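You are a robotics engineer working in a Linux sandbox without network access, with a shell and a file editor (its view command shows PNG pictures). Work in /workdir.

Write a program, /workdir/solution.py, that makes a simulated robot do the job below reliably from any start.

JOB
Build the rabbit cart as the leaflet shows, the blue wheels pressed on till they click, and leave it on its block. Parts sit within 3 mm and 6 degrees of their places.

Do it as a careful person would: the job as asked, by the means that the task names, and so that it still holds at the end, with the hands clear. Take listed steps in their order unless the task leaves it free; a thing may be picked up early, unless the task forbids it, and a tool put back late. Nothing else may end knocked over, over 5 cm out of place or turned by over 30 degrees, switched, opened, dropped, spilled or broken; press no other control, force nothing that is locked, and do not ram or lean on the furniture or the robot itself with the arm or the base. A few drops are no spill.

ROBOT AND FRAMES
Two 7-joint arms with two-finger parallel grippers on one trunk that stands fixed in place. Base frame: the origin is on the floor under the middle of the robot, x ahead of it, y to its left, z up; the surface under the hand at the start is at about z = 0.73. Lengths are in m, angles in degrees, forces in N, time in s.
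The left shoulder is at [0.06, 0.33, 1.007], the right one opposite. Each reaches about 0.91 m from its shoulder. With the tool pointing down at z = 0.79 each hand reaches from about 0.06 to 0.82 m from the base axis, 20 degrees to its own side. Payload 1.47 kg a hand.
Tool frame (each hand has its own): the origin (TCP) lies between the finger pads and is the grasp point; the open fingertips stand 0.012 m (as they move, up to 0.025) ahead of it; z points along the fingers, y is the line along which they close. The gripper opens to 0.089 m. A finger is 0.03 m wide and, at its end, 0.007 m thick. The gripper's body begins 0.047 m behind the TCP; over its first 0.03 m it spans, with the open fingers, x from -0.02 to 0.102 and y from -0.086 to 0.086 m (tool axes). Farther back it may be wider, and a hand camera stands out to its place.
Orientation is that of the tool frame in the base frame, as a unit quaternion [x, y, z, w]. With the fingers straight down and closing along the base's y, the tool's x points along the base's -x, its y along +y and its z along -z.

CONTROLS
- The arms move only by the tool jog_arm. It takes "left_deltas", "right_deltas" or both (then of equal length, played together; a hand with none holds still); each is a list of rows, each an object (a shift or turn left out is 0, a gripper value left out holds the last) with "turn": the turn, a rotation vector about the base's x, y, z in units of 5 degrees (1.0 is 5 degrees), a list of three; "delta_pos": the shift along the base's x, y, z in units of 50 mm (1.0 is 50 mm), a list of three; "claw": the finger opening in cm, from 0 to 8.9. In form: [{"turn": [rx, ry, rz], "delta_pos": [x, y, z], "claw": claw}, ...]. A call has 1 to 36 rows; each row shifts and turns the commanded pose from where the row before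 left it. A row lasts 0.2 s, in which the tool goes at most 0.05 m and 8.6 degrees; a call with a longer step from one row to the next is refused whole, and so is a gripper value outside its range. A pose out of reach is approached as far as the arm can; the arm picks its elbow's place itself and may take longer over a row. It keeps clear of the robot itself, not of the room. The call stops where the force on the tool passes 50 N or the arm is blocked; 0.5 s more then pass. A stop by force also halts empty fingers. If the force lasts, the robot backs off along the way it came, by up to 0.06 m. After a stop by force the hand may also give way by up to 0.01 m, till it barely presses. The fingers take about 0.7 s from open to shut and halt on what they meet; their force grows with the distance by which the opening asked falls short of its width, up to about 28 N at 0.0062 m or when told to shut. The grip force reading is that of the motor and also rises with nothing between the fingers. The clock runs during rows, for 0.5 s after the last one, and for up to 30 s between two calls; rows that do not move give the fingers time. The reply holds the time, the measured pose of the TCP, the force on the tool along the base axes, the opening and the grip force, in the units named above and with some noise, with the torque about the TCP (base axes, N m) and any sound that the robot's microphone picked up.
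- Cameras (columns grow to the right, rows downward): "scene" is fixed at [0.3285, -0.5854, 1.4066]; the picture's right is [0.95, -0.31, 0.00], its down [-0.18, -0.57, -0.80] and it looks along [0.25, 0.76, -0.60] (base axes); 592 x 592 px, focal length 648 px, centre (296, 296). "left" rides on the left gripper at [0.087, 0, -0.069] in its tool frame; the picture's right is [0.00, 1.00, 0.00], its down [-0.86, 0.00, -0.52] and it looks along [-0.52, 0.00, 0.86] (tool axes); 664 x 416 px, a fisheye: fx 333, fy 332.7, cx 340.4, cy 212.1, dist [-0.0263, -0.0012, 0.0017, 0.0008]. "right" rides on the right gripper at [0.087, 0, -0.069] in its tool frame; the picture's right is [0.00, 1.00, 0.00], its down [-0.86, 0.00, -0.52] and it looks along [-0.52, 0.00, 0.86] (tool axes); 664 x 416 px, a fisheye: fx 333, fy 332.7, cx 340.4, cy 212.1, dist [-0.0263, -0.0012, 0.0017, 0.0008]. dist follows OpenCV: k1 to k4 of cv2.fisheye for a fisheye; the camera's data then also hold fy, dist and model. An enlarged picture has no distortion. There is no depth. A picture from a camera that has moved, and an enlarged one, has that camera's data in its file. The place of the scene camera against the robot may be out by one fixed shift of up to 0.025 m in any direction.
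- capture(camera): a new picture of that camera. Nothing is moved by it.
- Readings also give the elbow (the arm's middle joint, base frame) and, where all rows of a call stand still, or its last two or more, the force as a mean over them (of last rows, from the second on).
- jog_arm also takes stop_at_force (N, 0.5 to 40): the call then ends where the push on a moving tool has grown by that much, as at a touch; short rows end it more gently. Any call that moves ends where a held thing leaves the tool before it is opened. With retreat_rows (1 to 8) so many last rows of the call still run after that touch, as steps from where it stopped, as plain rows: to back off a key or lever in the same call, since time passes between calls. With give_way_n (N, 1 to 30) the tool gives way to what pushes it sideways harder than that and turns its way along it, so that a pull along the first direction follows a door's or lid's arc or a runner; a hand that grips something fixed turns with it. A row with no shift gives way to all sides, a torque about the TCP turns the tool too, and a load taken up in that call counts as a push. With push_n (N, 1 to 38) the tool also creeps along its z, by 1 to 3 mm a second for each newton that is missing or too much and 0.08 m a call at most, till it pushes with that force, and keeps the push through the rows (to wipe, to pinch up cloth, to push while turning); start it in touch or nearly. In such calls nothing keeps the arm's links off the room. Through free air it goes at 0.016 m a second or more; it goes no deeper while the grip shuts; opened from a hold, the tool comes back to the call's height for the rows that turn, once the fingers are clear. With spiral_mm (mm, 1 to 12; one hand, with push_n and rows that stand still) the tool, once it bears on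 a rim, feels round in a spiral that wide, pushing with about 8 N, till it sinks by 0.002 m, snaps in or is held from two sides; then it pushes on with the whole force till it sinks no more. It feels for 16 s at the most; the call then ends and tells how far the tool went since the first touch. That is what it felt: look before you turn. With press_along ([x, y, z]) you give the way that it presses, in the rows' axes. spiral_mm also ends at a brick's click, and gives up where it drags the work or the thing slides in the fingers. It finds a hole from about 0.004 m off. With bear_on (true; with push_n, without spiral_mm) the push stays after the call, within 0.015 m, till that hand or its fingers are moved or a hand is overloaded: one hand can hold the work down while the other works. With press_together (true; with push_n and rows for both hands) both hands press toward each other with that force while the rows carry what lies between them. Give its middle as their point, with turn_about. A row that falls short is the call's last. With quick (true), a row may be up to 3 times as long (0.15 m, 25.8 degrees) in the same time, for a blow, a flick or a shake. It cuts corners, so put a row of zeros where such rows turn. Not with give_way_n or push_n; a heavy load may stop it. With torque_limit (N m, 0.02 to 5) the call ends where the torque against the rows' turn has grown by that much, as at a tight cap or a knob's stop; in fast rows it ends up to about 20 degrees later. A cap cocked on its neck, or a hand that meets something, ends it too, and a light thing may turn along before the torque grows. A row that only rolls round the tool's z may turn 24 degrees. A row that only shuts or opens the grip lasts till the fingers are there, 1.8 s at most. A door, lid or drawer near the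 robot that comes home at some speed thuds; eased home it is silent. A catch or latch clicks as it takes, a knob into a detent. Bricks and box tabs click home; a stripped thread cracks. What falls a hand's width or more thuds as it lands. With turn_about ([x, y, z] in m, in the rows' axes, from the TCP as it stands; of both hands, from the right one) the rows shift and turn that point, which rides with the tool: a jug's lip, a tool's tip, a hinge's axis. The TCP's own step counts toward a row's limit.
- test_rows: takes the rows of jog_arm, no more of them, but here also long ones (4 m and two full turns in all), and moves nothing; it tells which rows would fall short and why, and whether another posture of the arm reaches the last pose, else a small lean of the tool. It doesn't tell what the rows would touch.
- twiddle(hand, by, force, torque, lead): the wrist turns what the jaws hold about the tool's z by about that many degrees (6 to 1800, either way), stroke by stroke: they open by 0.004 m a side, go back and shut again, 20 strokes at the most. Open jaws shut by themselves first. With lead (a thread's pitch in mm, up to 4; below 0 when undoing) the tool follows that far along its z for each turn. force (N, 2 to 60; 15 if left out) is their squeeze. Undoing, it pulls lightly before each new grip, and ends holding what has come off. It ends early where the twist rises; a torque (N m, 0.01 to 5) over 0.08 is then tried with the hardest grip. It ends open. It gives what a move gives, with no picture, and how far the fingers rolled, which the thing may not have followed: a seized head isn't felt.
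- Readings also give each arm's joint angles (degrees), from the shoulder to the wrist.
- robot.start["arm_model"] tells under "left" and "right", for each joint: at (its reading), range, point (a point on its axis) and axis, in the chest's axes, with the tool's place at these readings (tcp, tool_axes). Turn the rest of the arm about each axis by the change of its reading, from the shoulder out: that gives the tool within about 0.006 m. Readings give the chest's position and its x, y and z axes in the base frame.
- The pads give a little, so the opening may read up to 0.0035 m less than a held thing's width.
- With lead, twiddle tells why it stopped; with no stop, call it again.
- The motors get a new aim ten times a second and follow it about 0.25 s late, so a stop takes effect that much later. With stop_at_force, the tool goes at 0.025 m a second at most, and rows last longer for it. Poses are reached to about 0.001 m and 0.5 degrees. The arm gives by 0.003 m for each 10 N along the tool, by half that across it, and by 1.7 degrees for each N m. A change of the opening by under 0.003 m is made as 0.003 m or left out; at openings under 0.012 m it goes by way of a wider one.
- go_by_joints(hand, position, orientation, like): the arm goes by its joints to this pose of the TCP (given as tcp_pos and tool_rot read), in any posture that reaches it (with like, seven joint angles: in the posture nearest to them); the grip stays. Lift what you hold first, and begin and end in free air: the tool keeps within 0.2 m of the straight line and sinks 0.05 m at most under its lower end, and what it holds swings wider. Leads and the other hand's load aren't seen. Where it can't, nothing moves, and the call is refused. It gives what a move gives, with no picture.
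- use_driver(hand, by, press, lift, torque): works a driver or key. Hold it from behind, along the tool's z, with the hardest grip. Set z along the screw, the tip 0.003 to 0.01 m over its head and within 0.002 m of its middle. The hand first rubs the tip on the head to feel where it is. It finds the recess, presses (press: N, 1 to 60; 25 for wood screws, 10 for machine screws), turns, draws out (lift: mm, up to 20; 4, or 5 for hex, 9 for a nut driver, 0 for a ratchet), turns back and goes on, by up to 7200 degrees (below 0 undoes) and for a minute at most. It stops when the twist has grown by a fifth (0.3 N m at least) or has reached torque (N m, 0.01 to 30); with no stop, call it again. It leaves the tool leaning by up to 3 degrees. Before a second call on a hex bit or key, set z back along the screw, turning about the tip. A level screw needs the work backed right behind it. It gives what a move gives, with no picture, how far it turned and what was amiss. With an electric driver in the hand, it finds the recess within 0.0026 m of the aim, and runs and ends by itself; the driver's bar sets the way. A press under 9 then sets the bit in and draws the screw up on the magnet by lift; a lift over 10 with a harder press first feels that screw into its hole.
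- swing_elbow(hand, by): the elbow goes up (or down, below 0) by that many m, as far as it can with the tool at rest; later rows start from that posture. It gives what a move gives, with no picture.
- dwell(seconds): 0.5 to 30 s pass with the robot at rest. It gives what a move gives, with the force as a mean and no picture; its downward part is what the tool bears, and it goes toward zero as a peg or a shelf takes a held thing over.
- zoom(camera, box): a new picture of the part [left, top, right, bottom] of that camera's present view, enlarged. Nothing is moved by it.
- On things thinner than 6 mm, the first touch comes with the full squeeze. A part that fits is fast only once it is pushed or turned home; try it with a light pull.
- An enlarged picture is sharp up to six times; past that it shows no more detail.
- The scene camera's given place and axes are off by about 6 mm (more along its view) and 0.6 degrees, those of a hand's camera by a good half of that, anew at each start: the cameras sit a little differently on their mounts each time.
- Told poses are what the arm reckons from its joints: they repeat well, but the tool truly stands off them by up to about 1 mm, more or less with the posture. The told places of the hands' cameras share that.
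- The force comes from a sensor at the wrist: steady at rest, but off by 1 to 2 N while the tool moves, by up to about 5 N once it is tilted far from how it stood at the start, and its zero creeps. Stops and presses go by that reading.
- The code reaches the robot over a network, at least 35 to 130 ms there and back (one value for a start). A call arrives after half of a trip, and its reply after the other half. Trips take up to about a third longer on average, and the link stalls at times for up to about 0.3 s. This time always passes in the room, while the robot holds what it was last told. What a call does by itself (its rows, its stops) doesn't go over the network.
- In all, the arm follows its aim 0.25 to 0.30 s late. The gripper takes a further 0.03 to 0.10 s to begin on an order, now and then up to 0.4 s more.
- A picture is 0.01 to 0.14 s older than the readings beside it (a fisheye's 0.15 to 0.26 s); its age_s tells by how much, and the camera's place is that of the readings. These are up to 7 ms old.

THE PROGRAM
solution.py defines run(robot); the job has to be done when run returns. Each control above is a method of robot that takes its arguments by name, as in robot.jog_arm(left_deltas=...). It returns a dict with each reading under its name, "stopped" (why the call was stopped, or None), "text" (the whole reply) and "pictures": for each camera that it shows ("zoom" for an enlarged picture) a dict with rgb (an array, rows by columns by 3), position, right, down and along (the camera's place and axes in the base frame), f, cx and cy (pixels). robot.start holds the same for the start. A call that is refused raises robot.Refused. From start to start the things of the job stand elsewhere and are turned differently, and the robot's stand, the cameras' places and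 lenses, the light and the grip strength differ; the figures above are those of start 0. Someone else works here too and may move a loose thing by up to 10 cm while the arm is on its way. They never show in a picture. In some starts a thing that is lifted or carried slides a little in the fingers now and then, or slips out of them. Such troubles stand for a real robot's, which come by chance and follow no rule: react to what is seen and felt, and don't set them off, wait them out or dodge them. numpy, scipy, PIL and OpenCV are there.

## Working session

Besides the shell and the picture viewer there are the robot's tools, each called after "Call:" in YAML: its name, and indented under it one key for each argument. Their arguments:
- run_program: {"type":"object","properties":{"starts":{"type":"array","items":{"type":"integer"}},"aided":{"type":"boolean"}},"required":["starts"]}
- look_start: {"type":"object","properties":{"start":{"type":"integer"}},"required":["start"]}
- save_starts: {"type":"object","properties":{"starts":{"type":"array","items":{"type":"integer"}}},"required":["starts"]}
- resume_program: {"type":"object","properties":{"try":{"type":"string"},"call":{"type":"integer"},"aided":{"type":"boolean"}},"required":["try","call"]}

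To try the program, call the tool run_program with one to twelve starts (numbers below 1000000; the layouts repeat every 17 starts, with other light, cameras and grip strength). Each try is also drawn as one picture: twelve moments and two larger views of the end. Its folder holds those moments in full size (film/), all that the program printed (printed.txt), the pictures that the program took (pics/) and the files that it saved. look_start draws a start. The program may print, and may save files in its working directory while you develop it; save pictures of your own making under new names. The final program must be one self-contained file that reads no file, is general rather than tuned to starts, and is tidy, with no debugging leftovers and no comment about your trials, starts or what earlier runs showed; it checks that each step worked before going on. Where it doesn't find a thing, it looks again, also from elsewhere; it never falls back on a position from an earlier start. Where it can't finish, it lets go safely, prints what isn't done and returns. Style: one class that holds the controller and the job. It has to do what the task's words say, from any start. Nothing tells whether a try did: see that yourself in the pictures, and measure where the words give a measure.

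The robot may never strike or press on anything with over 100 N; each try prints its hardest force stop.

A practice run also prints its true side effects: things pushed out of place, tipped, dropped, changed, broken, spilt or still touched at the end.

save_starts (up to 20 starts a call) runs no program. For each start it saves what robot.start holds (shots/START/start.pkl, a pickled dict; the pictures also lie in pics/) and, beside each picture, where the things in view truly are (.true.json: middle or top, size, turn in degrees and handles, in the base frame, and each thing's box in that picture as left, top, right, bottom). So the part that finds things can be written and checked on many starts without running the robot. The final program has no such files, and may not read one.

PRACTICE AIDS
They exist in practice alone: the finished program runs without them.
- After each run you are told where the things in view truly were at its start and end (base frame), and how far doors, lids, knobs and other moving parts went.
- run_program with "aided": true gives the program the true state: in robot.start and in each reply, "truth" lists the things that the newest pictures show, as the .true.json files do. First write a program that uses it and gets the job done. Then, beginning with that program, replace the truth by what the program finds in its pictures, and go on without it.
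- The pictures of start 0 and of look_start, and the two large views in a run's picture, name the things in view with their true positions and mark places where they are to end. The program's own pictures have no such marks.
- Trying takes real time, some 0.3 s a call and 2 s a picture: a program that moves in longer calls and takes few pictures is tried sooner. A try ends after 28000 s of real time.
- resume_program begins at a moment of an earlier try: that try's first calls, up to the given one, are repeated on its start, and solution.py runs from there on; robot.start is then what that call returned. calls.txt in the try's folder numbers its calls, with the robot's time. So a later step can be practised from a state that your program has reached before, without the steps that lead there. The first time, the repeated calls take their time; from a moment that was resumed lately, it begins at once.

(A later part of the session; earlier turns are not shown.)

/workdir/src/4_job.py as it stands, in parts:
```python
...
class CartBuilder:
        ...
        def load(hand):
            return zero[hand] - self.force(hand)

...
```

```bash
cd /workdir && sed -n 300,595p src/4_job.py
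```

```text
        shift, tilt = np.array([(1, 0.15, 1), (0.2, 1, 0.2)] if held else np.ones((2, 3)))
        fits = []
        for reach in reaches:
            expected = shift * reach * MM / 2, tilt * reach, axes
            fits.append(fit_thing(part, views, self.things(part), reach * MM, *expected))
            if fits[-1][1] > convincing(part.kind) + 0.2:
                break
        pose, agreement, tried = max(fits, key=lambda fit: fit[1])
        if agreement < convincing(part.kind) or tried < 30:
            return hidden_will_do and fits[0][2] < 30
        self.put(part, pose)
        return True

    def holds(self, part):
        return self.held is not None and self.held.part is part

    def put(self, part, pose):
        """Notes a part's new pose; what is on the body goes along with it."""
        if part is self.body:
            for rider in [other for other in self.parts if self.on_cart(other) and not self.holds(other)]:
                rider.pose = pose @ inverse(part.pose) @ rider.pose
        part.pose = pose
        if self.holds(part):
            self.held.grip = inverse(self.tool(self.held.hand)) @ pose
            self.carry()

    def survey(self):
        """Brings the list of parts up to date; for those not found it looks again from elsewhere.

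        Loose parts are searched for first, as they may hide those on the cart.
        """
        views = [view for hand in HANDS for view in self.overlook(hand, OUTLOOKS)]
        doubtful = sorted((part for part in self.parts if not self.refit(part, views)), key=self.on_cart)
        for part in doubtful:
            if not self.refit(part, views):
                self.parts = [other for other in self.parts if other is not part]
                self.search_parts(views)
        if not (len(self.parts) == len(PLACES) if doubtful else self.search_parts(views)):
            self.search_parts(views + [view for hand in HANDS for view in self.overlook(hand, FURTHER_OUTLOOKS)])
        if not self.of_kind("body"):
            raise RuntimeError("the body is not in sight")
        self.body = self.of_kind("body")[0]
        if self.block is None:
            self.block = holder_of(self.body)[0].pose
        if (abs(self.body_shift()) > (15, 3, 3)).any():
            raise RuntimeError("the body has come off its block")

    def body_shift(self):
        """How far the body stands from the middle of its block, in mm."""
        return mapped(inverse(self.block), self.body.pose[:3, 3]) / MM

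    def search_parts(self, views):
        """Searches the pictures for the parts that are missing from the list; tells whether it is full."""
        for kind in MARKS:
            while len(self.of_kind(kind)) < sum(place.kind == kind for place in PLACES):
                pose = search(kind, views, self.things())
                if pose is None:
                    break
                self.parts.append(thing(kind, pose))
                self.fixtures += holder_of(self.parts[-1]) if self.block is None else []
        return len(self.parts) == len(PLACES)

    def of_kind(self, kind):
        return [part for part in self.parts if part.kind == kind]

    def watch(self, hands, part, centre, size):
        """Looks at a part and at the body from some hands."""
        views = [self.look(hand, centre, size) for hand in hands]
        if np.linalg.norm(middle(self.body) - centre) < 0.12:
            if not self.refit(self.body, views, (3, 10), hidden_will_do=True):
                raise RuntimeError("the body is not where it was expected")
        if not self.refit(part, views, hidden_will_do=self.holds(part)):
            pose = search(part.kind, views, self.things(part), near=part.pose)
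            if pose is None:
                raise RuntimeError(f"the {part.kind} is not where it was expected")
            self.put(part, pose)

    # ------------------------------------------------------------ planning

    def seat(self, place):
        """Where the leaflet has a place, as the body stands now."""
        return self.body.pose @ place.pose

    def target(self, place):
        """Where a part is to go: to its seat, though a blue wheel goes as far as its axle takes it."""
        pose = self.seat(place)
        if place.kind == "wheel":
            way = pose[:3, 2]
            pose = shifted(pose, way * ((self.axle_at(place).pose[:3, 3] - pose[:3, 3]) @ way - WHEEL_TRACK))
        return pose

    def axle_at(self, place):
        hole = mapped(self.body.pose, place.pose[:3, 3] * (1, 0, 1))
        return min(self.of_kind("axle"), key=lambda axle: np.linalg.norm(middle(axle) - hole))

    def entered(self, part, place):
        if part.kind != place.kind or part.kind == "body" or part.kind == "wheel" and not self.of_kind("axle"):
            return False
        offset = offset_from(part, self.target(place))
        return -8 < offset.gap < place.entry - 1 and offset.miss < 6 and offset.angle < 25

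    def on_cart(self, part):
        return any(self.entered(part, place) for place in PLACES)

    def occupant(self, place):
        return next((part for part in self.parts if self.entered(part, place)), None)

    def trespass(self, hand, tools):
        """How far a hand, or its wrist, goes into the other hand's room."""
        sideways = (np.array([tools[..., 1, 3], wrist_of(tools)[..., 1]]) - self.block[1, 3]) * SIDE[hand]
        return np.maximum(-sideways.min(0) - 0.04, 0)

    def stance(self, hand, part, pose, picking, style=None):
        """What each grasp costs, in each roll, for picking a part up at a pose or for putting it there.

        A style is given for fitting the part; the other hand helps with that and needs its room.
        A rabbit that stands on its edge is taken only by its faces, as any other grip would topple it.
        Tool poses close to one at which a pick has failed cost more.
        """
        options, turns = grasps(part.kind), rolls(part.kind, pose)
        tools = turns[None] @ np.array([grasp.pose for grasp in options])[:, None]
        tips = np.einsum("rij,gkj->grki", turns[:, :3, :3], [grasp.tips for grasp in options]) + pose[:3, 3]
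        x, y, z = np.moveaxis(tools[..., :3, :3], -1, 0)
        facing, lean = turn(Z, self.bearing(hand))[:, 0], np.degrees(np.arccos(np.clip(-z[..., 2], -1, 1)))
        forward, trespass = unit(x + z * x[..., 2:]) @ facing, self.trespass(hand, tools)
        costs = (np.maximum(lean - 40, 0) / 12 + np.maximum(-forward - 0.3, 0) * 4 + (x[..., 2] < -0.1)
                 + np.maximum(-z @ facing - 0.2, 0) * 5 + trespass * 30)
        if picking:
            costs += abs(y[..., 2]) * 8 + [[grasp.dislike] for grasp in options]
            costs += np.linalg.norm(pose[:2, 3] - self.block[:2, 3])
            for failed in self.failed_picks:
                costs += 6 * (np.linalg.norm((tools - failed) * (1, 1, 1, 10), axis=(-2, -1)) < 0.5)
            if part.kind == "rabbit" and abs(pose[2, 1]) < 0.2:
                costs[[grasp.width > THIN for grasp in options]] = np.inf
        if style is not None:
            style = self.block[:3, :3] @ tool_axes(style[0] * SIDE[hand], style[1])
            alike = (np.einsum("grij,ij->gr", tools[..., :3, :3], style) - 1) / 2
            costs += (0.005 if picking else 0.07) * np.degrees(np.arccos(np.clip(alike, 0.5, 1)))
            costs[trespass > 0.02] = np.inf
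        possible = ((lean < 72) & (forward > -0.9) & (tips[..., 2] > ground(tips)).all(-1)
                    & within_reach(self.shoulder(hand), tools))
        return Record(hand=hand, part=part, pose=pose, turns=turns, picking=picking, checked=set(), reached={},
                      costs=np.where(possible, costs, np.inf))

    def usable(self, stance, grasp, roll, others):
        """Whether the hand can come down to a grasp, shut or open there, and go up again."""
        tool, own = stance.turns[roll] @ grasp.pose, skin_of([thing(stance.part.kind, stance.pose)])
        opening = grasp.opening if stance.picking else grasp.width + 8
        if not (all(hand_fits(shifted(tool, lift * Z), opening, points, 0.8 * MM)
                    for lift in (0, 0.008, 0.016, 0.028, 0.04, 0.06) for points in (own, others))
                and hand_fits(tool, grasp.width, others, 0.5 * MM) and hand_fits(tool, grasp.width + 3, own, 0)):
            return False
        if (grasp.key, roll) not in stance.reached:
            stance.reached[grasp.key, roll] = len(stance.reached) < 40 and self.reaches(stance.hand, tool)
        return stance.reached[grasp.key, roll]

    def plan(self, start, end):
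        """The best grasp that suits two stances, or None; grasps are checked only when their turn comes."""
        options, others = grasps(start.part.kind), self.obstacles(start.part)
        while True:
            totals = start.costs.min(1) + end.costs.min(1)
            g = totals.argmin()
            if totals[g] > WORST_COST:
                return None
            for stance in (start, end):
                roll = stance.costs[g].argmin()
                if (g, roll) not in stance.checked and not self.usable(stance, options[g], roll, others):
                    stance.costs[g, roll] = np.inf
                    break
                stance.checked.add((g, roll))
            else:
                tool, last = (stance.turns[stance.costs[g].argmin()] @ options[g].pose for stance in (start, end))
                return Record(part=start.part, hand=start.hand, grasp=options[g], cost=totals[g], goal=end.pose,
                              tool=tool, last=last)

    def first_leg(self, routes):
        """The plan that begins the cheapest route that can be taken; a route's legs are pairs of stances."""
        def least_cost(route):
            return sum((start.costs.min(1) + end.costs.min(1)).min() for start, end in route)

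        best, lowest = None, WORST_COST
        for route in sorted(routes, key=least_cost):
            if least_cost(route) < lowest:
                plans = list(takewhile(bool, (self.plan(*leg) for leg in route)))
                if len(plans) == len(route) and least_cost(route) < lowest:
                    best, lowest = plans[0], least_cost(route)
        return best

    def free_poses(self, hand, part, rotations):
        """Ways to lay a part on roomy pieces of the mat, those near a hand first."""
        points = skin_of(self.things(part)[1:])
        spots = np.array(list(product(np.arange(-0.1, 0.09, 0.015), np.arange(-0.21, 0.22, 0.015))))
        room = cKDTree(points[:, :2]).query(spots)[0]
        chosen = []
        for k in np.argsort(0.1 * np.linalg.norm(spots - self.shoulder(hand)[:2], axis=1) - np.minimum(room, 0.065)):
            if room[k] > 0.035 and all(np.linalg.norm(spots[k] - spot) > 0.04 for spot in chosen):
                chosen.append(spots[k])
        poses = [resting(part.kind, rotation, spot) for spot in chosen[:8] for rotation in rotations]
        return [pose for pose in poses if not touches([SHAPES[part.kind].hull], pose, points, 8 * MM)]

    def fitting_stances(self, place, part):
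        """For each hand that may do it, the stance in which a part is put into its place."""
        goal = before(self.seat(place), place, place.stages[-1])
        return {hand: self.stance(hand, part, goal, False, place.style) for hand in place.hands}

    def direct_plan(self, place, parts):
        return self.first_leg([[(self.stance(hand, part, part.pose, True, place.style), end)] for part in parts
                               for hand, end in self.fitting_stances(place, part).items()])

    def detour_plan(self, place, part):
        """A plan that lays a part down so that it can then be fitted, or else just takes it into the open."""
        starts = [self.stance(hand, part, part.pose, True) for hand in HANDS]
        routes, rests = [], [turn(Z, yaw) @ rest for rest in RESTS[part.kind] for yaw in (0, 90, 180, 270)]
        for hand, end in self.fitting_stances(place, part).items():
            for pose in self.free_poses(hand, part, rests):
                fitting = self.stance(hand, part, pose, True, place.style), end
                routes += [[(start, self.stance(start.hand, part, pose, False)), fitting] for start in starts]
        return self.first_leg(routes) or self.first_leg(
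            [[(start, self.stance(start.hand, part, pose, False))] for start in starts
             for pose in self.free_poses(start.hand, part, [part.pose[:3, :3]])
             if np.linalg.norm(pose[:3, 3] - part.pose[:3, 3]) > 0.04])

    # ------------------------------------------------------------ handling

    def pick(self, plan):
        """Takes hold of a part, after another look at it from close by."""
        hand, part, grasp = plan.hand, plan.part, plan.grasp
        self.failed_picks.append(plan.tool)
        self.claw(hand, grasp.opening)
        planned = thing(part.kind, part.pose)
        self.travel(hand, shifted(plan.tool, 0.045 * Z))
        self.watch([hand], part, middle(part), 0.17)
        rotation = (swing(planned.pose[:3, 2], part.pose[:3, 2]) if part.kind in ROUND
                    else part.pose[:3, :3] @ planned.pose[:3, :3].T)
        moved = middle(part) - middle(planned)
        if np.linalg.norm(moved) > 8 * MM or np.trace(rotation) < 1 + 2 * np.cos(np.radians(10)):
            raise RuntimeError(f"the {part.kind} has moved")
        pivot = plan.tool[:3, 3]
        tool = shifted(plan.tool, middle(part) + rotation @ (pivot - middle(planned)) - pivot)
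        self.move(hand, shifted(tool, 0.04 * Z))
        if not self.feel(hand, tool, 5) and self.tool(hand)[2, 3] > tool[2, 3] + 2 * MM:
            raise RuntimeError(f"the fingers met something above the {part.kind}")
        self.settle(hand, tool)
        self.claw(hand, grasp.width + 2.5, grasp.width - 1, 0)
        if not -4.5 < self.width(hand) - grasp.width < 3.5:
            self.claw(hand, grasp.opening)
            raise RuntimeError(f"the fingers did not close on the {part.kind} as planned")
        self.failed_picks.pop()
        self.held = Record(hand=hand, part=part, grip=inverse(self.tool(hand)) @ part.pose, width=self.width(hand),
                           axes=plan.last[:3, :3])

    def tool_for(self, pose):
        """The tool pose that brings the held part to a pose; a round part keeps its planned roll."""
        rotation = self.held.axes @ self.held.grip[:3, :3]
        rotation = swing(rotation[:, 2], pose[:3, 2]) @ rotation if self.held.part.kind in ROUND else pose[:3, :3]
        return frame(rotation, pose[:3, 3]) @ inverse(self.held.grip)

    def lift(self):
        hand, part = self.held.hand, self.held.part
        shift = way_out(part, self.things(part), self.tool(hand), self.held.width)
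        if shift.any():
            self.feel(hand, shifted(self.tool(hand), shift), 3)
        if not self.move(hand, shifted(self.tool(hand), 0.035 * Z), step=0.01):
            raise RuntimeError(f"the {part.kind} is caught")

    def let_go(self):
        """Opens the fingers and draws them up till they could shut without catching anything."""
        hand, width, self.held = self.held.hand, self.held.width, None
        self.claw(hand, min(width + 9, 89))
        poses, points = [shifted(self.tool(hand), lift * Z) for lift in np.arange(0.05, 0.12, 0.01)], self.obstacles()
        self.move(hand, next((pose for pose in poses if hand_fits(pose, 0, points, 6 * MM)), poses[-1]), step=0.012)

    def set_down(self, pose):
        hand, part = self.held.hand, self.held.part
        self.travel(hand, shifted(self.tool_for(pose), 0.015 * Z))
        self.watch([hand], part, middle(part), 0.16)
        self.move(hand, shifted(self.tool_for(pose), 0.01 * Z))
        self.feel(hand, self.tool_for(pose), 3)
        self.let_go()

    def put_aside(self):
        """Lays the held part on a free piece of the mat, unless it has entered its place."""
        hand, part = self.held.hand, self.held.part
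        if not self.on_cart(part):
            points = self.obstacles(part)
            self.held.axes = self.tool(hand)[:3, :3]
            for pose in self.free_poses(hand, part, [part.pose[:3, :3]]):
                if hand_fits(self.tool_for(pose), self.held.width + 9, points, MM):
                    return self.set_down(pose)
        return self.let_go()

    def line_up(self, place, hands, gap, bias):
        """Moves and looks in turns till the held part stands in line, `gap` mm before its place."""
        hand, part = self.held.hand, self.held.part
        for turns in range(5):
            pose = shifted(before(self.target(place), place, gap), bias)
```

```bash
cd /workdir && cat src/3_plans.py && cat dev/wh.py && python dev/wh.py | tail -70
```

```text
# ---------------------------------------------------------------- grips, places and paths

ROUND = ("axle", "wheel", "carrot")
WAY_IN = {"axle": Z, "wheel": Z, "rabbit": -Z, "carrot": -Z}
TIP = {"axle": 94 * MM * Z, "wheel": 6 * MM * Z, "rabbit": 0 * Z, "carrot": 5 * MM * Z}

# Where on the pads a grip may lie: across and behind the fingertip (mm), dislike.
# The edge of a flat thing that lies on the mat is reached only by the very tips.
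PADS = [(2, 10, 0), (6, 7, 0.5), (9.5, 4.5, 1), (1, 4, 1.2), (12, 3, 3), (1, 2.5, 3.5)]
TIPS = [(2, 10, 0), (9.5, 4.5, 0.5), (1, 1.2, 1), (8, 1.2, 1.2), (13.5, 2, 1.5), (14.5, 0.9, 2),
        (1, 0.2, 2.5), (8, 0.2, 2.7), (15.2, 0, 3.5)]

# The rabbit's edge has opposite points (x, z) on its ears, on its tab and across its body.
RABBIT_EDGES = [(-18.7, 85.6, 3.6, 81.8), (-11.1, 8, 11.1, 8), (-25.3, 23.6, 32.9, 32.1), (-25.1, 22.5, 24.9, 45.9),
                (-8.4, 0, 12.8, 56.4), (-11.1, 3.3, 31.8, 35), (15, 21.2, -28.2, 62.3), (32.5, 28.8, -29.7, 60.3),
                (-25.5, 46.5, 2.1, 91.5)]

# How a thing can be gripped: the points that the two pads touch, how much wider they open (mm), pads, dislike.
WHEEL_GRIPS = [((0, -25.5, 0), (0, 25.5, 0), 13, PADS, 0), ((0, -25.5, 0), (0, 25.5, 0), 6, PADS, 4),
               ((17, 0, -6), (17, 0, 6), 9, PADS[:3], 6)]
GRIPS = {"axle": WHEEL_GRIPS + [((0, -4, 50), (0, 4, 50), 14, PADS[:4], 6)],
         "wheel": WHEEL_GRIPS,
         "carrot": [((0, -9, 44), (0, 9, 44), 14, PADS, 0), ((0, -6, 68), (0, 6, 68), 12, PADS, 3)],
         "rabbit": [((0, -2.5, 46), (0, 2.5, 46), 19, PADS, 0)]
         + [((x, 0, z), (u, 0, w), 9, TIPS, 6) for x, z, u, w in RABBIT_EDGES]}

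# How a loose thing can rest on the mat.
RESTS = {"axle": [turn(X, 104.5)], "wheel": [turn(X, -90), turn(X, 180)], "carrot": [turn(X, 90)],
         "rabbit": [np.eye(3), turn(Y, 50), turn(X, 90), turn(X, -90)]}

# How each kind is fitted: by which hands, and with which heading and lean (of the left one) by choice.
# Gaps are mm before the place: a part begins to enter at `entry`, is looked at again at each of `stages`, and may
# fall short of one by `slack`. `play` is how well its tip must be lined up along x, y and z, and `sag` how far it
# can slide down in the fingers and still be held (all in mm).
FITTING = {
    "axle": Record(hands=["left"], style=(-90, 40), entry=86.5, stages=(104, 92, 80, 22, 3), slack=3,
                   play=(0.7, 2, 0.7), sag=10),
    "wheel": Record(hands=["right"], style=(-90, 40), entry=10, stages=(28, 15, 1), slack=2.5,
                    play=(0.6, 2, 0.6), sag=5),
    "rabbit": Record(hands=HANDS, style=(0, 20), entry=20, stages=(52, 24, 0), slack=2,
                     play=(0.5, 0.3, 2), sag=50),
    "carrot": Record(hands=HANDS, style=(-60, 30), entry=24, stages=(40, 28, 2), slack=6,
                     play=(0.8, 0.8, 2), sag=30),
    "body": Record(),
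}

# The leaflet's places in the body's frame, in the order of its steps.
PLACES = [Record(name=name, kind=kind, pose=frame(rotation, np.array(origin) * MM), **vars(FITTING[kind]))
          for name, kind, rotation, origin in [
              ("the rear axle", "axle", turn(X, 90), (45, 45, 31)),
              ("the front axle", "axle", turn(X, 90), (-45, 45, 31)),
              ("the rear blue wheel", "wheel", turn(X, -90), (45, -45, 30.4)),
              ("the front blue wheel", "wheel", turn(X, -90), (-45, -45, 30.4)),
              ("the cart in the middle of its block", "body", np.eye(3), (0, 0, 0)),
              ("the rabbit", "rabbit", np.eye(3), (-30, 0, 50)),
              ("the first carrot", "carrot", np.eye(3), (38, 15, 46)),
              ("the second carrot", "carrot", np.eye(3), (38, -15, 46))]]
FRONT_WHEEL = PLACES[3]
WHEEL_TRACK = 90 * MM


@lru_cache(maxsize=None)
def grasps(kind):
    """Tool poses in a thing's frame; each comes with its fingertips' corners and a key for its direction."""
    found = []
    for number, (first, second, spare, pads, dislike) in enumerate(GRIPS[kind]):
        across, width = unit(np.subtract(second, first)), np.linalg.norm(np.subtract(second, first))
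        ahead = unit(Z - across[2] * across) if across[2] < 0.99 else X
        tips = np.array([(x, y * width / 2, finger_reach(width) - 2) for x in (-15, 15) for y in (-1, 1)]) * MM
        sides = (1,) if kind in ROUND and not across[2] else (1, -1)
        for side, angle, (x, back, awkward), edge in product(sides, range(0, 360, 10), pads, (-1, 1)):
            rotation = np.column_stack([np.cross(side * across, ahead), side * across, ahead]) @ turn(Y, angle)
            origin = np.add(first, second) / 2 - rotation @ (edge * x, 0, finger_reach(width) - back)
            pose = frame(rotation, origin * MM)
            found.append(Record(pose=pose, tips=mapped(pose, tips), width=width, opening=width + spare,
                                dislike=dislike + awkward, key=(number, side, angle)))
    return found


def rolls(kind, pose):
    """The poses that a thing's symmetry makes alike, one of them with a level y axis."""
    if kind not in ROUND:
        return pose[None]
    axis = pose[:3, 2]
    level = unit(np.cross(axis, Z if abs(axis[2]) < 0.9 else X))
    base = frame(np.column_stack([np.cross(level, axis), level, axis]), pose[:3, 3])
    return np.array([base @ frame(turn(Z, angle)) for angle in range(0, 360, 10)])


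def before(pose, place, gap):
    """The pose that lies `gap` mm before another on the way into a place."""
    return shifted(pose, -gap * MM * pose[:3, :3] @ WAY_IN[place.kind])


def offset_from(part, pose):
    """A part against a pose: the gap along its way in, the miss of its tip across that, and the angle."""
    way, tip = pose[:3, :3] @ WAY_IN[part.kind], TIP[part.kind]
    miss = mapped(pose, tip) - mapped(part.pose, tip)
    angle = (angle_between(part.pose[:3, 2], pose[:3, 2]) if part.kind in ROUND
             else np.linalg.norm(turn_between(part.pose, pose)))
    return Record(gap=miss @ way / MM, miss=np.linalg.norm(miss - (miss @ way) * way) / MM, angle=angle)


def resting(kind, rotation, spot):
    model = SHAPES[kind]
    return frame(rotation, np.r_[spot[:2] - (rotation @ model.centre)[:2], -(model.corners @ rotation[2]).min()])


def holder_of(part):
    """The stand under a part that is found upright."""
    along = part.pose[:3, 2] if part.kind in ("axle", "wheel") else -part.pose[:3, 1]
    rotation = np.eye(3) if part.kind == "carrot" else turn(Z, np.degrees(np.arctan2(along[0], -along[1])))
    upright = abs(part.pose[2, 2]) < 0.15 if part.kind in ("axle", "wheel") else part.pose[2, 2] > 0.95
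    return [thing(part.kind + " holder", frame(rotation, part.pose[:3, 3] * (1, 1, 0)))] if upright else []


def skin_of(things):
    return np.vstack([mapped(item.pose, SHAPES[item.kind].skin) for item in things])


def hand_fits(pose, width, points, margin):
    """Whether the hand keeps clear of points and ground: the fingers by `margin`, the rest by 3 mm more."""
    pieces = hand_pieces(round(width))
    for group, room in ((pieces[:4], margin), (pieces[4:], margin + 3 * MM)):
        corners = mapped(pose, np.vstack([part.corners for part in group]))
        if (corners[:, 2] - ground(corners)).min() < room or touches(group, pose, points, room):
            return False
    return True


def wrist_of(tools):
    return tools[..., :3, 3] - 0.247 * tools[..., :3, 2]


def within_reach(shoulder, tools):
    """Whether the stretched arm is long enough for these tool poses."""
    arm, pointing = wrist_of(tools) - shoulder, tools[..., :3, 2]
    return np.hypot((arm * pointing).sum(-1), np.linalg.norm(np.cross(arm, pointing), axis=-1) - 0.076) < 0.64


def way_out(part, others, tool, width):
    """The shift after which a held part can best go straight up; it may lie under something."""
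    points = np.vstack([skin_of([part])[::3], mapped(tool, shape(hand_pieces(round(width))[:6], 7).skin)])
    points = points[depth_in(others, points) < -0.5 * MM]

    def snag(shift):
        steps = np.vstack([np.linspace(0, 1, 15)[:, None] * shift, shift + np.linspace(0, 0.08, 20)[:, None] * Z])
        return np.maximum(depth_in(others, (points + steps[:, None]).reshape(-1, 3)) - 0.5 * MM, 0).sum()

    shifts = [np.zeros(3)]
    if snag(shifts[0]) > 2 * MM:
        shifts += [turn(Z, heading) @ turn(Y, lean) @ Z * length * MM
                   for heading, lean, length in product(range(0, 360, 30), (45, 70, 87), (12, 25, 45, 70))]
    return min(shifts, key=lambda shift: snag(shift) + 0.05 * np.linalg.norm(shift))


def heading_of(pose, bearing):
    """A tool's lean from straight down as a rotation vector, and its heading within half a turn of `bearing`."""
    lean = Rotation.from_matrix(swing(-Z, pose[:3, 2]))
    x = lean.inv().apply(pose[:3, 0])
    return lean.as_rotvec(), (np.degrees(np.arctan2(x[1], x[0])) - bearing + 180) % 360 - 180 + bearing


def between(start, end, bearing, step, degrees):
    """Evenly spaced tool poses after `start` up to `end`; the wrist turns the way that avoids its stop."""
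    (lean, heading), (last_lean, last_heading) = heading_of(start, bearing), heading_of(end, bearing)
    if np.linalg.norm(turn_between(start, end)) < 10:
        last_heading = heading + (last_heading - heading + 180) % 360 - 180
    sweep = abs(last_heading - heading) + np.degrees(np.linalg.norm(last_lean - lean))
    way = end[:3, 3] - start[:3, 3]
    count = int(max(np.linalg.norm(way) / step, sweep / degrees)) + 1
    return [frame(Rotation.from_rotvec(lean + share * (last_lean - lean)).as_matrix()
                  @ tool_axes(heading + share * (last_heading - heading), 0), start[:3, 3] + share * way)
            for share in np.arange(1, count + 1) / count]
__name__='x'
exec(open('/workdir/dev/sv.py').read())
import re,os
np.set_printoptions(precision=1,suppress=True,linewidth=220,formatter={'float':'{:5.1f}'.format})
OUT=[]
for r in sorted(glob.glob('/workdir/runs/0[345]*')):
    name=r.split('/')[-1]
    if name[:3] not in ('034','038','040','043','053','054') and name<'055': continue
    if not os.path.exists(r+'/views.pkl'): continue
    D=pickle.load(open(r+'/views.pkl','rb')); n=-1; inw=False; pend=None
    for l in open(r+'/log.txt'):
        m=re.search(r'look#(\d+)',l)
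        if m: n=int(m[1])
        if ' insert the ' in l: inw='blue' in l; px=45 if 'rear' in l else -45; k=0; lean=None
        if inw and '=line_up 15' in l: pend=n; continue
        if inw and pend is not None and '=feel' in l:
            ok='True' in l
            def rel(idx):
                T=[thing(a,p) for a,p in D[idx]['things']]; b=[t for t in T if t.kind=='body'][0]; hole=mapped(b.pose,np.array([px,-45,30.4])*MM)
                w=min((t for t in T if t.kind=='wheel'),key=lambda t:np.linalg.norm(t.pose[:3,3]-hole)); a=min((t for t in T if t.kind=='axle'),key=lambda t:np.linalg.norm(mapped(t.pose,.09*Z)-hole))
                f=lambda p:(b.pose[:3,:3].T@(p-hole))[[0,2]]/MM
                return f(mapped(w.pose,.006*Z)),f(mapped(a.pose,.094*Z)),b.pose[2,3]/MM
            w,a,bz=rel(pend+1 if False else pend+1); 
            OUT.append((name,px,k,ok,pend,w,a,bz)); k+=1; pend=None
pickle.dump(OUT,open('/tmp/wh.pkl','wb'))
first=[o for o in OUT if o[2]==0]
for px in (45,-45):
    for ok in (True,False):
        s=[o for o in first if o[1]==px and o[3]==ok]
        if s: print(px,ok,len(s),'wheel',np.mean([o[5] for o in s],0),np.std([o[5] for o in s],0),'axle',np.mean([o[6] for o in s],0),np.std([o[6] for o in s],0))
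bad={(o[0],o[1]) for o in OUT if not o[3]}
for o in OUT:
    if (o[0],o[1]) in bad: print(*o[:5],'w',o[5],'a',o[6],'w-a',o[5]-o[6],'bz %.1f'%o[7])
45 True 60 wheel [  0.2   0.1] [  0.4   0.6] axle [ -0.1   1.3] [  0.5   0.7]
45 False 8 wheel [  0.3   0.2] [  0.3   0.7] axle [ -0.0   1.5] [  0.7   0.8]
-45 True 55 wheel [  0.1   0.2] [  0.4   0.6] axle [  0.1   1.5] [  0.4   0.8]
-45 False 12 wheel [  0.3  -0.0] [  0.4   0.8] axle [  0.0   1.9] [  0.5   0.7]
034_start36 -45 0 False 43 w [  0.5  -0.6] a [  0.6   2.2] w-a [ -0.1  -2.8] bz 0.3
034_start36 -45 1 False 49 w [  0.1  -0.8] a [  0.4   2.4] w-a [ -0.3  -3.2] bz 0.2
034_start36 -45 2 True 55 w [ -0.3   1.2] a [  0.4   2.2] w-a [ -0.6  -1.0] bz 0.1
040_start113 45 0 False 29 w [ -0.0   0.4] a [  0.8   2.1] w-a [ -0.8  -1.7] bz 0.2
040_start113 45 1 False 35 w [  0.3  -0.8] a [ -0.6   2.2] w-a [  0.9  -3.0] bz 0.3
040_start113 45 2 False 41 w [  1.2   0.5] a [ -0.5   2.0] w-a [  1.7  -1.5] bz 0.2
040_start114 -45 0 False 41 w [ -0.3  -0.2] a [  0.6   1.8] w-a [ -0.9  -2.1] bz 0.2
040_start114 -45 1 False 47 w [  0.1  -1.3] a [  0.6   2.2] w-a [ -0.4  -3.5] bz 0.1
040_start114 -45 2 True 53 w [  0.3   0.8] a [  0.1   2.0] w-a [  0.2  -1.2] bz 0.1
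040_start121 -45 0 False 43 w [  0.4  -1.4] a [  0.4   2.6] w-a [ -0.0  -4.1] bz -0.0
040_start121 -45 1 False 49 w [ -0.0  -0.6] a [  0.0   2.4] w-a [ -0.0  -3.0] bz -0.0
040_start121 -45 2 True 55 w [  0.0   1.1] a [  0.4   2.5] w-a [ -0.4  -1.4] bz -0.0
043_start124 45 0 False 32 w [  0.5   0.1] a [  0.3   0.7] w-a [  0.2  -0.6] bz 0.2
043_start124 45 1 False 38 w [ -0.0  -0.6] a [ -0.2   0.8] w-a [  0.2  -1.4] bz 0.3
043_start124 45 2 False 44 w [  0.4   1.3] a [ -0.4   0.8] w-a [  0.8   0.5] bz 0.3
043_start124 45 3 False 48 w [  0.8   1.1] a [  0.2   1.1] w-a [  0.6  -0.1] bz 0.3
043_start124 45 4 False 54 w [  0.5  -0.1] a [  0.8   2.1] w-a [ -0.2  -2.2] bz 0.3
043_start124 45 0 True 70 w [ -0.1  -0.1] a [  0.4   0.8] w-a [ -0.5  -0.9] bz 0.3
043_start124 -45 0 False 82 w [  0.9  -0.6] a [ -0.4   2.4] w-a [  1.3  -3.0] bz 0.2
043_start124 -45 1 False 88 w [  0.4  -1.6] a [  0.4   2.3] w-a [  0.0  -3.9] bz -0.0
043_start124 -45 2 True 94 w [ -0.8   0.5] a [  0.3   2.2] w-a [ -1.1  -1.8] bz 0.4
043_start127 45 0 False 30 w [  0.4  -0.6] a [  0.7   2.5] w-a [ -0.3  -3.1] bz -0.1
043_start127 45 1 False 36 w [  0.7  -1.6] a [ -0.2   2.6] w-a [  0.9  -4.2] bz 0.2
043_start127 45 2 True 42 w [  0.2   0.7] a [ -0.2   2.3] w-a [  0.4  -1.7] bz 0.3
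043_start129 -45 0 False 55 w [ -0.6  -0.9] a [  0.2   2.9] w-a [ -0.8  -3.7] bz 0.4
043_start129 -45 1 False 59 w [ -0.9  -0.3] a [  0.6   2.8] w-a [ -1.5  -3.0] bz 0.5
043_start129 -45 2 True 65 w [ -0.4   0.8] a [  0.1   2.7] w-a [ -0.5  -1.9] bz 0.2
043_start130 -45 0 False 42 w [  0.7  -0.5] a [ -0.8   2.3] w-a [  1.4  -2.7] bz 0.3
043_start130 -45 1 False 46 w [  0.4  -1.2] a [  0.6   2.0] w-a [ -0.2  -3.2] bz 0.3
043_start130 -45 2 True 52 w [  0.3   1.3] a [  0.6   1.9] w-a [ -0.2  -0.7] bz 0.1
053_start135 45 0 False 28 w [  0.3   0.4] a [ -0.3   1.0] w-a [  0.7  -0.6] bz 0.1
053_start135 45 1 False 34 w [ -0.8  -1.7] a [ -0.1   1.0] w-a [ -0.7  -2.6] bz 0.1
053_start135 45 2 True 40 w [  0.2   1.2] a [ -0.3   2.6] w-a [  0.6  -1.4] bz -0.1
053_start137 45 0 False 41 w [ -0.1  -0.3] a [  0.3   2.0] w-a [ -0.4  -2.4] bz 0.3
053_start137 45 1 False 47 w [  0.3  -1.1] a [ -0.3   1.9] w-a [  0.6  -3.0] bz 0.3
053_start137 45 0 True 65 w [ -0.2  -0.5] a [  0.5   2.1] w-a [ -0.6  -2.6] bz 0.3
054_start144 -45 0 False 47 w [  0.4   0.2] a [ -0.5   2.4] w-a [  0.9  -2.1] bz 0.2
054_start144 -45 1 False 51 w [  0.5  -0.4] a [  0.1   2.2] w-a [  0.4  -2.7] bz 0.2
054_start144 -45 2 False 57 w [  0.0   1.2] a [  0.2   2.3] w-a [ -0.2  -1.1] bz 0.2
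054_start144 -45 3 False 63 w [  1.3  -0.1] a [  0.6   2.3] w-a [  0.7  -2.4] bz -0.0
054_start144 -45 4 False 69 w [ -0.3  -0.9] a [  0.7   2.2] w-a [ -1.0  -3.1] bz -0.0
054_start144 -45 5 False 75 w [ -0.2  -2.1] a [  0.8   2.2] w-a [ -1.0  -4.2] bz -0.0
054_start144 -45 0 False 91 w [  0.5  -0.2] a [  0.4   2.3] w-a [  0.1  -2.5] bz -0.1
054_start144 -45 1 False 97 w [  1.0  -0.9] a [  0.2   2.4] w-a [  0.9  -3.2] bz -0.0
054_start144 -45 2 True 103 w [  0.2   1.0] a [  0.2   2.3] w-a [ -0.0  -1.3] bz 0.9
054_start146 45 0 False 30 w [  0.5  -0.4] a [ -0.7   2.5] w-a [  1.2  -2.8] bz 0.2
054_start146 45 1 False 34 w [  1.0  -1.2] a [ -0.5   2.1] w-a [  1.4  -3.3] bz 0.0
054_start146 45 2 True 42 w [ -0.4   0.2] a [ -0.5  10.0] w-a [  0.1  -9.8] bz 0.1
054_start147 45 0 False 30 w [ -0.1   0.5] a [ -0.1   0.5] w-a [ -0.1   0.0] bz 0.4
054_start147 45 1 True 36 w [ -0.0  -1.2] a [  0.1   1.7] w-a [ -0.1  -2.8] bz 0.4
055_start154 -45 0 False 41 w [  0.6   0.8] a [ -0.4   0.9] w-a [  1.0  -0.1] bz 0.7
055_start154 -45 1 True 45 w [  0.4   0.7] a [  0.2   2.4] w-a [  0.2  -1.6] bz 0.6
055_start155 45 0 False 29 w [  0.7   1.7] a [ -1.2   0.7] w-a [  1.9   1.0] bz 0.1
055_start155 45 1 True 35 w [ -0.8   0.4] a [ -0.4   2.0] w-a [ -0.4  -1.6] bz 0.1
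055_start156 -45 0 False 41 w [  0.4   1.2] a [ -0.2   1.4] w-a [  0.5  -0.1] bz 0.2
055_start156 -45 1 True 45 w [  0.3  -0.1] a [  0.2   2.2] w-a [  0.0  -2.3] bz 0.6
055_start160 -45 0 False 43 w [ -0.1   1.3] a [ -0.4   0.6] w-a [  0.3   0.7] bz 0.2
055_start160 -45 1 True 49 w [ -0.3  -0.0] a [  0.3   2.2] w-a [ -0.5  -2.2] bz 0.2
055_start161 -45 0 False 46 w [ -0.1   0.6] a [  0.4   1.1] w-a [ -0.6  -0.5] bz 0.2
055_start161 -45 1 False 50 w [  0.3   1.1] a [  0.3   1.1] w-a [ -0.0   0.0] bz 0.2
055_start161 -45 2 False 56 w [  0.3   1.6] a [  0.3   2.7] w-a [ -0.1  -1.1] bz 0.2
055_start161 -45 3 False 62 w [  2.1   1.3] a [  0.5   1.2] w-a [  1.6   0.2] bz 0.1
055_start161 -45 4 False 68 w [ -1.2   1.5] a [  0.6   2.6] w-a [ -1.7  -1.1] bz 0.1
055_start161 -45 5 True 74 w [  0.6   0.2] a [  0.4   2.4] w-a [  0.2  -2.2] bz 0.1
```

```bash
cd /workdir && python - <<'E'
import pickle,numpy as np
O=pickle.load(open('/tmp/wh.pkl','rb'))
d=np.array([(o[5][1]-o[6][1],o[5][1],o[6][1],o[5][0]-o[6][0],o[5][0],o[3]) for o in O])
for nm,k,bins in (('w-a',0,np.arange(-4.5,1.6,.5)),('w',1,np.arange(-2.5,2.1,.5)),('a',2,np.arange(-0.5,3.1,.5)),('dx',3,np.arange(-2,2.1,.5)),('wx',4,np.arange(-2,2.1,.5))):
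    print(nm)
    for a,b in zip(bins,bins[1:]):
        s=d[(d[:,k]>=a)&(d[:,k]<b)]
        if len(s): print('  %5.1f..%5.1f n=%3d ok=%.2f'%(a,b,len(s),s[:,5].mean()))
# 2D
print('rows a, cols w')
for a in np.arange(0,3,.5):
    print('%4.1f'%a,' '.join('%7s'%('%d/%d'%(s[:,5].sum(),len(s)) if len(s) else '') for w in np.arange(-2,2,.5) for s in [d[(d[:,2]>=a)&(d[:,2]<a+.5)&(d[:,1]>=w)&(d[:,1]<w+.5)]]))
print('    ',' '.join('%7.1f'%w for w in np.arange(-2,2,.5)))
E
```

```text
w-a
   -4.5.. -4.0 n=  3 ok=0.00
   -4.0.. -3.5 n=  3 ok=0.00
   -3.5.. -3.0 n= 11 ok=0.27
   -3.0.. -2.5 n= 20 ok=0.55
   -2.5.. -2.0 n= 17 ok=0.71
   -2.0.. -1.5 n= 30 ok=0.93
   -1.5.. -1.0 n= 33 ok=0.88
   -1.0.. -0.5 n= 29 ok=0.90
   -0.5..  0.0 n= 16 ok=0.81
    0.0..  0.5 n= 10 ok=0.60
    0.5..  1.0 n=  3 ok=0.67
    1.0..  1.5 n=  1 ok=0.00
w
   -2.5.. -2.0 n=  1 ok=0.00
   -2.0.. -1.5 n=  3 ok=0.00
   -1.5.. -1.0 n=  7 ok=0.29
   -1.0.. -0.5 n= 26 ok=0.62
   -0.5..  0.0 n= 46 ok=0.80
    0.0..  0.5 n= 44 ok=0.86
    0.5..  1.0 n= 22 ok=0.91
    1.0..  1.5 n= 23 ok=0.65
    1.5..  2.0 n=  5 ok=0.60
a
    0.0..  0.5 n=  8 ok=0.88
    0.5..  1.0 n= 55 ok=0.85
    1.0..  1.5 n= 15 ok=0.67
    1.5..  2.0 n= 14 ok=0.86
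    2.0..  2.5 n= 68 ok=0.66
    2.5..  3.0 n= 16 ok=0.56
dx
   -2.0.. -1.5 n=  1 ok=0.00
   -1.5.. -1.0 n=  6 ok=0.67
   -1.0.. -0.5 n= 26 ok=0.77
   -0.5..  0.0 n= 46 ok=0.72
    0.0..  0.5 n= 45 ok=0.87
    0.5..  1.0 n= 39 ok=0.72
    1.0..  1.5 n= 11 ok=0.64
    1.5..  2.0 n=  3 ok=0.00
wx
   -1.5.. -1.0 n=  1 ok=0.00
   -1.0.. -0.5 n= 11 ok=0.73
   -0.5..  0.0 n= 55 ok=0.82
    0.0..  0.5 n= 70 ok=0.76
    0.5..  1.0 n= 35 ok=0.69
    1.0..  1.5 n=  4 ok=0.25
rows a, cols w
 0.0                     1/1     4/4     2/3                        
 0.5     0/1     1/1    9/10   14/14   12/14     7/8     4/6     0/1
 1.0                     1/1     4/4     4/4     0/1     1/5        
 1.5             1/2             1/2     6/6     1/1     3/3        
 2.0     0/1     0/3    4/11   12/19   13/16     9/9     5/6     2/2
 2.5     0/1     0/1     1/3     2/3             3/3     2/3     1/2
        -2.0    -1.5    -1.0    -0.5     0.0     0.5     1.0     1.5
```

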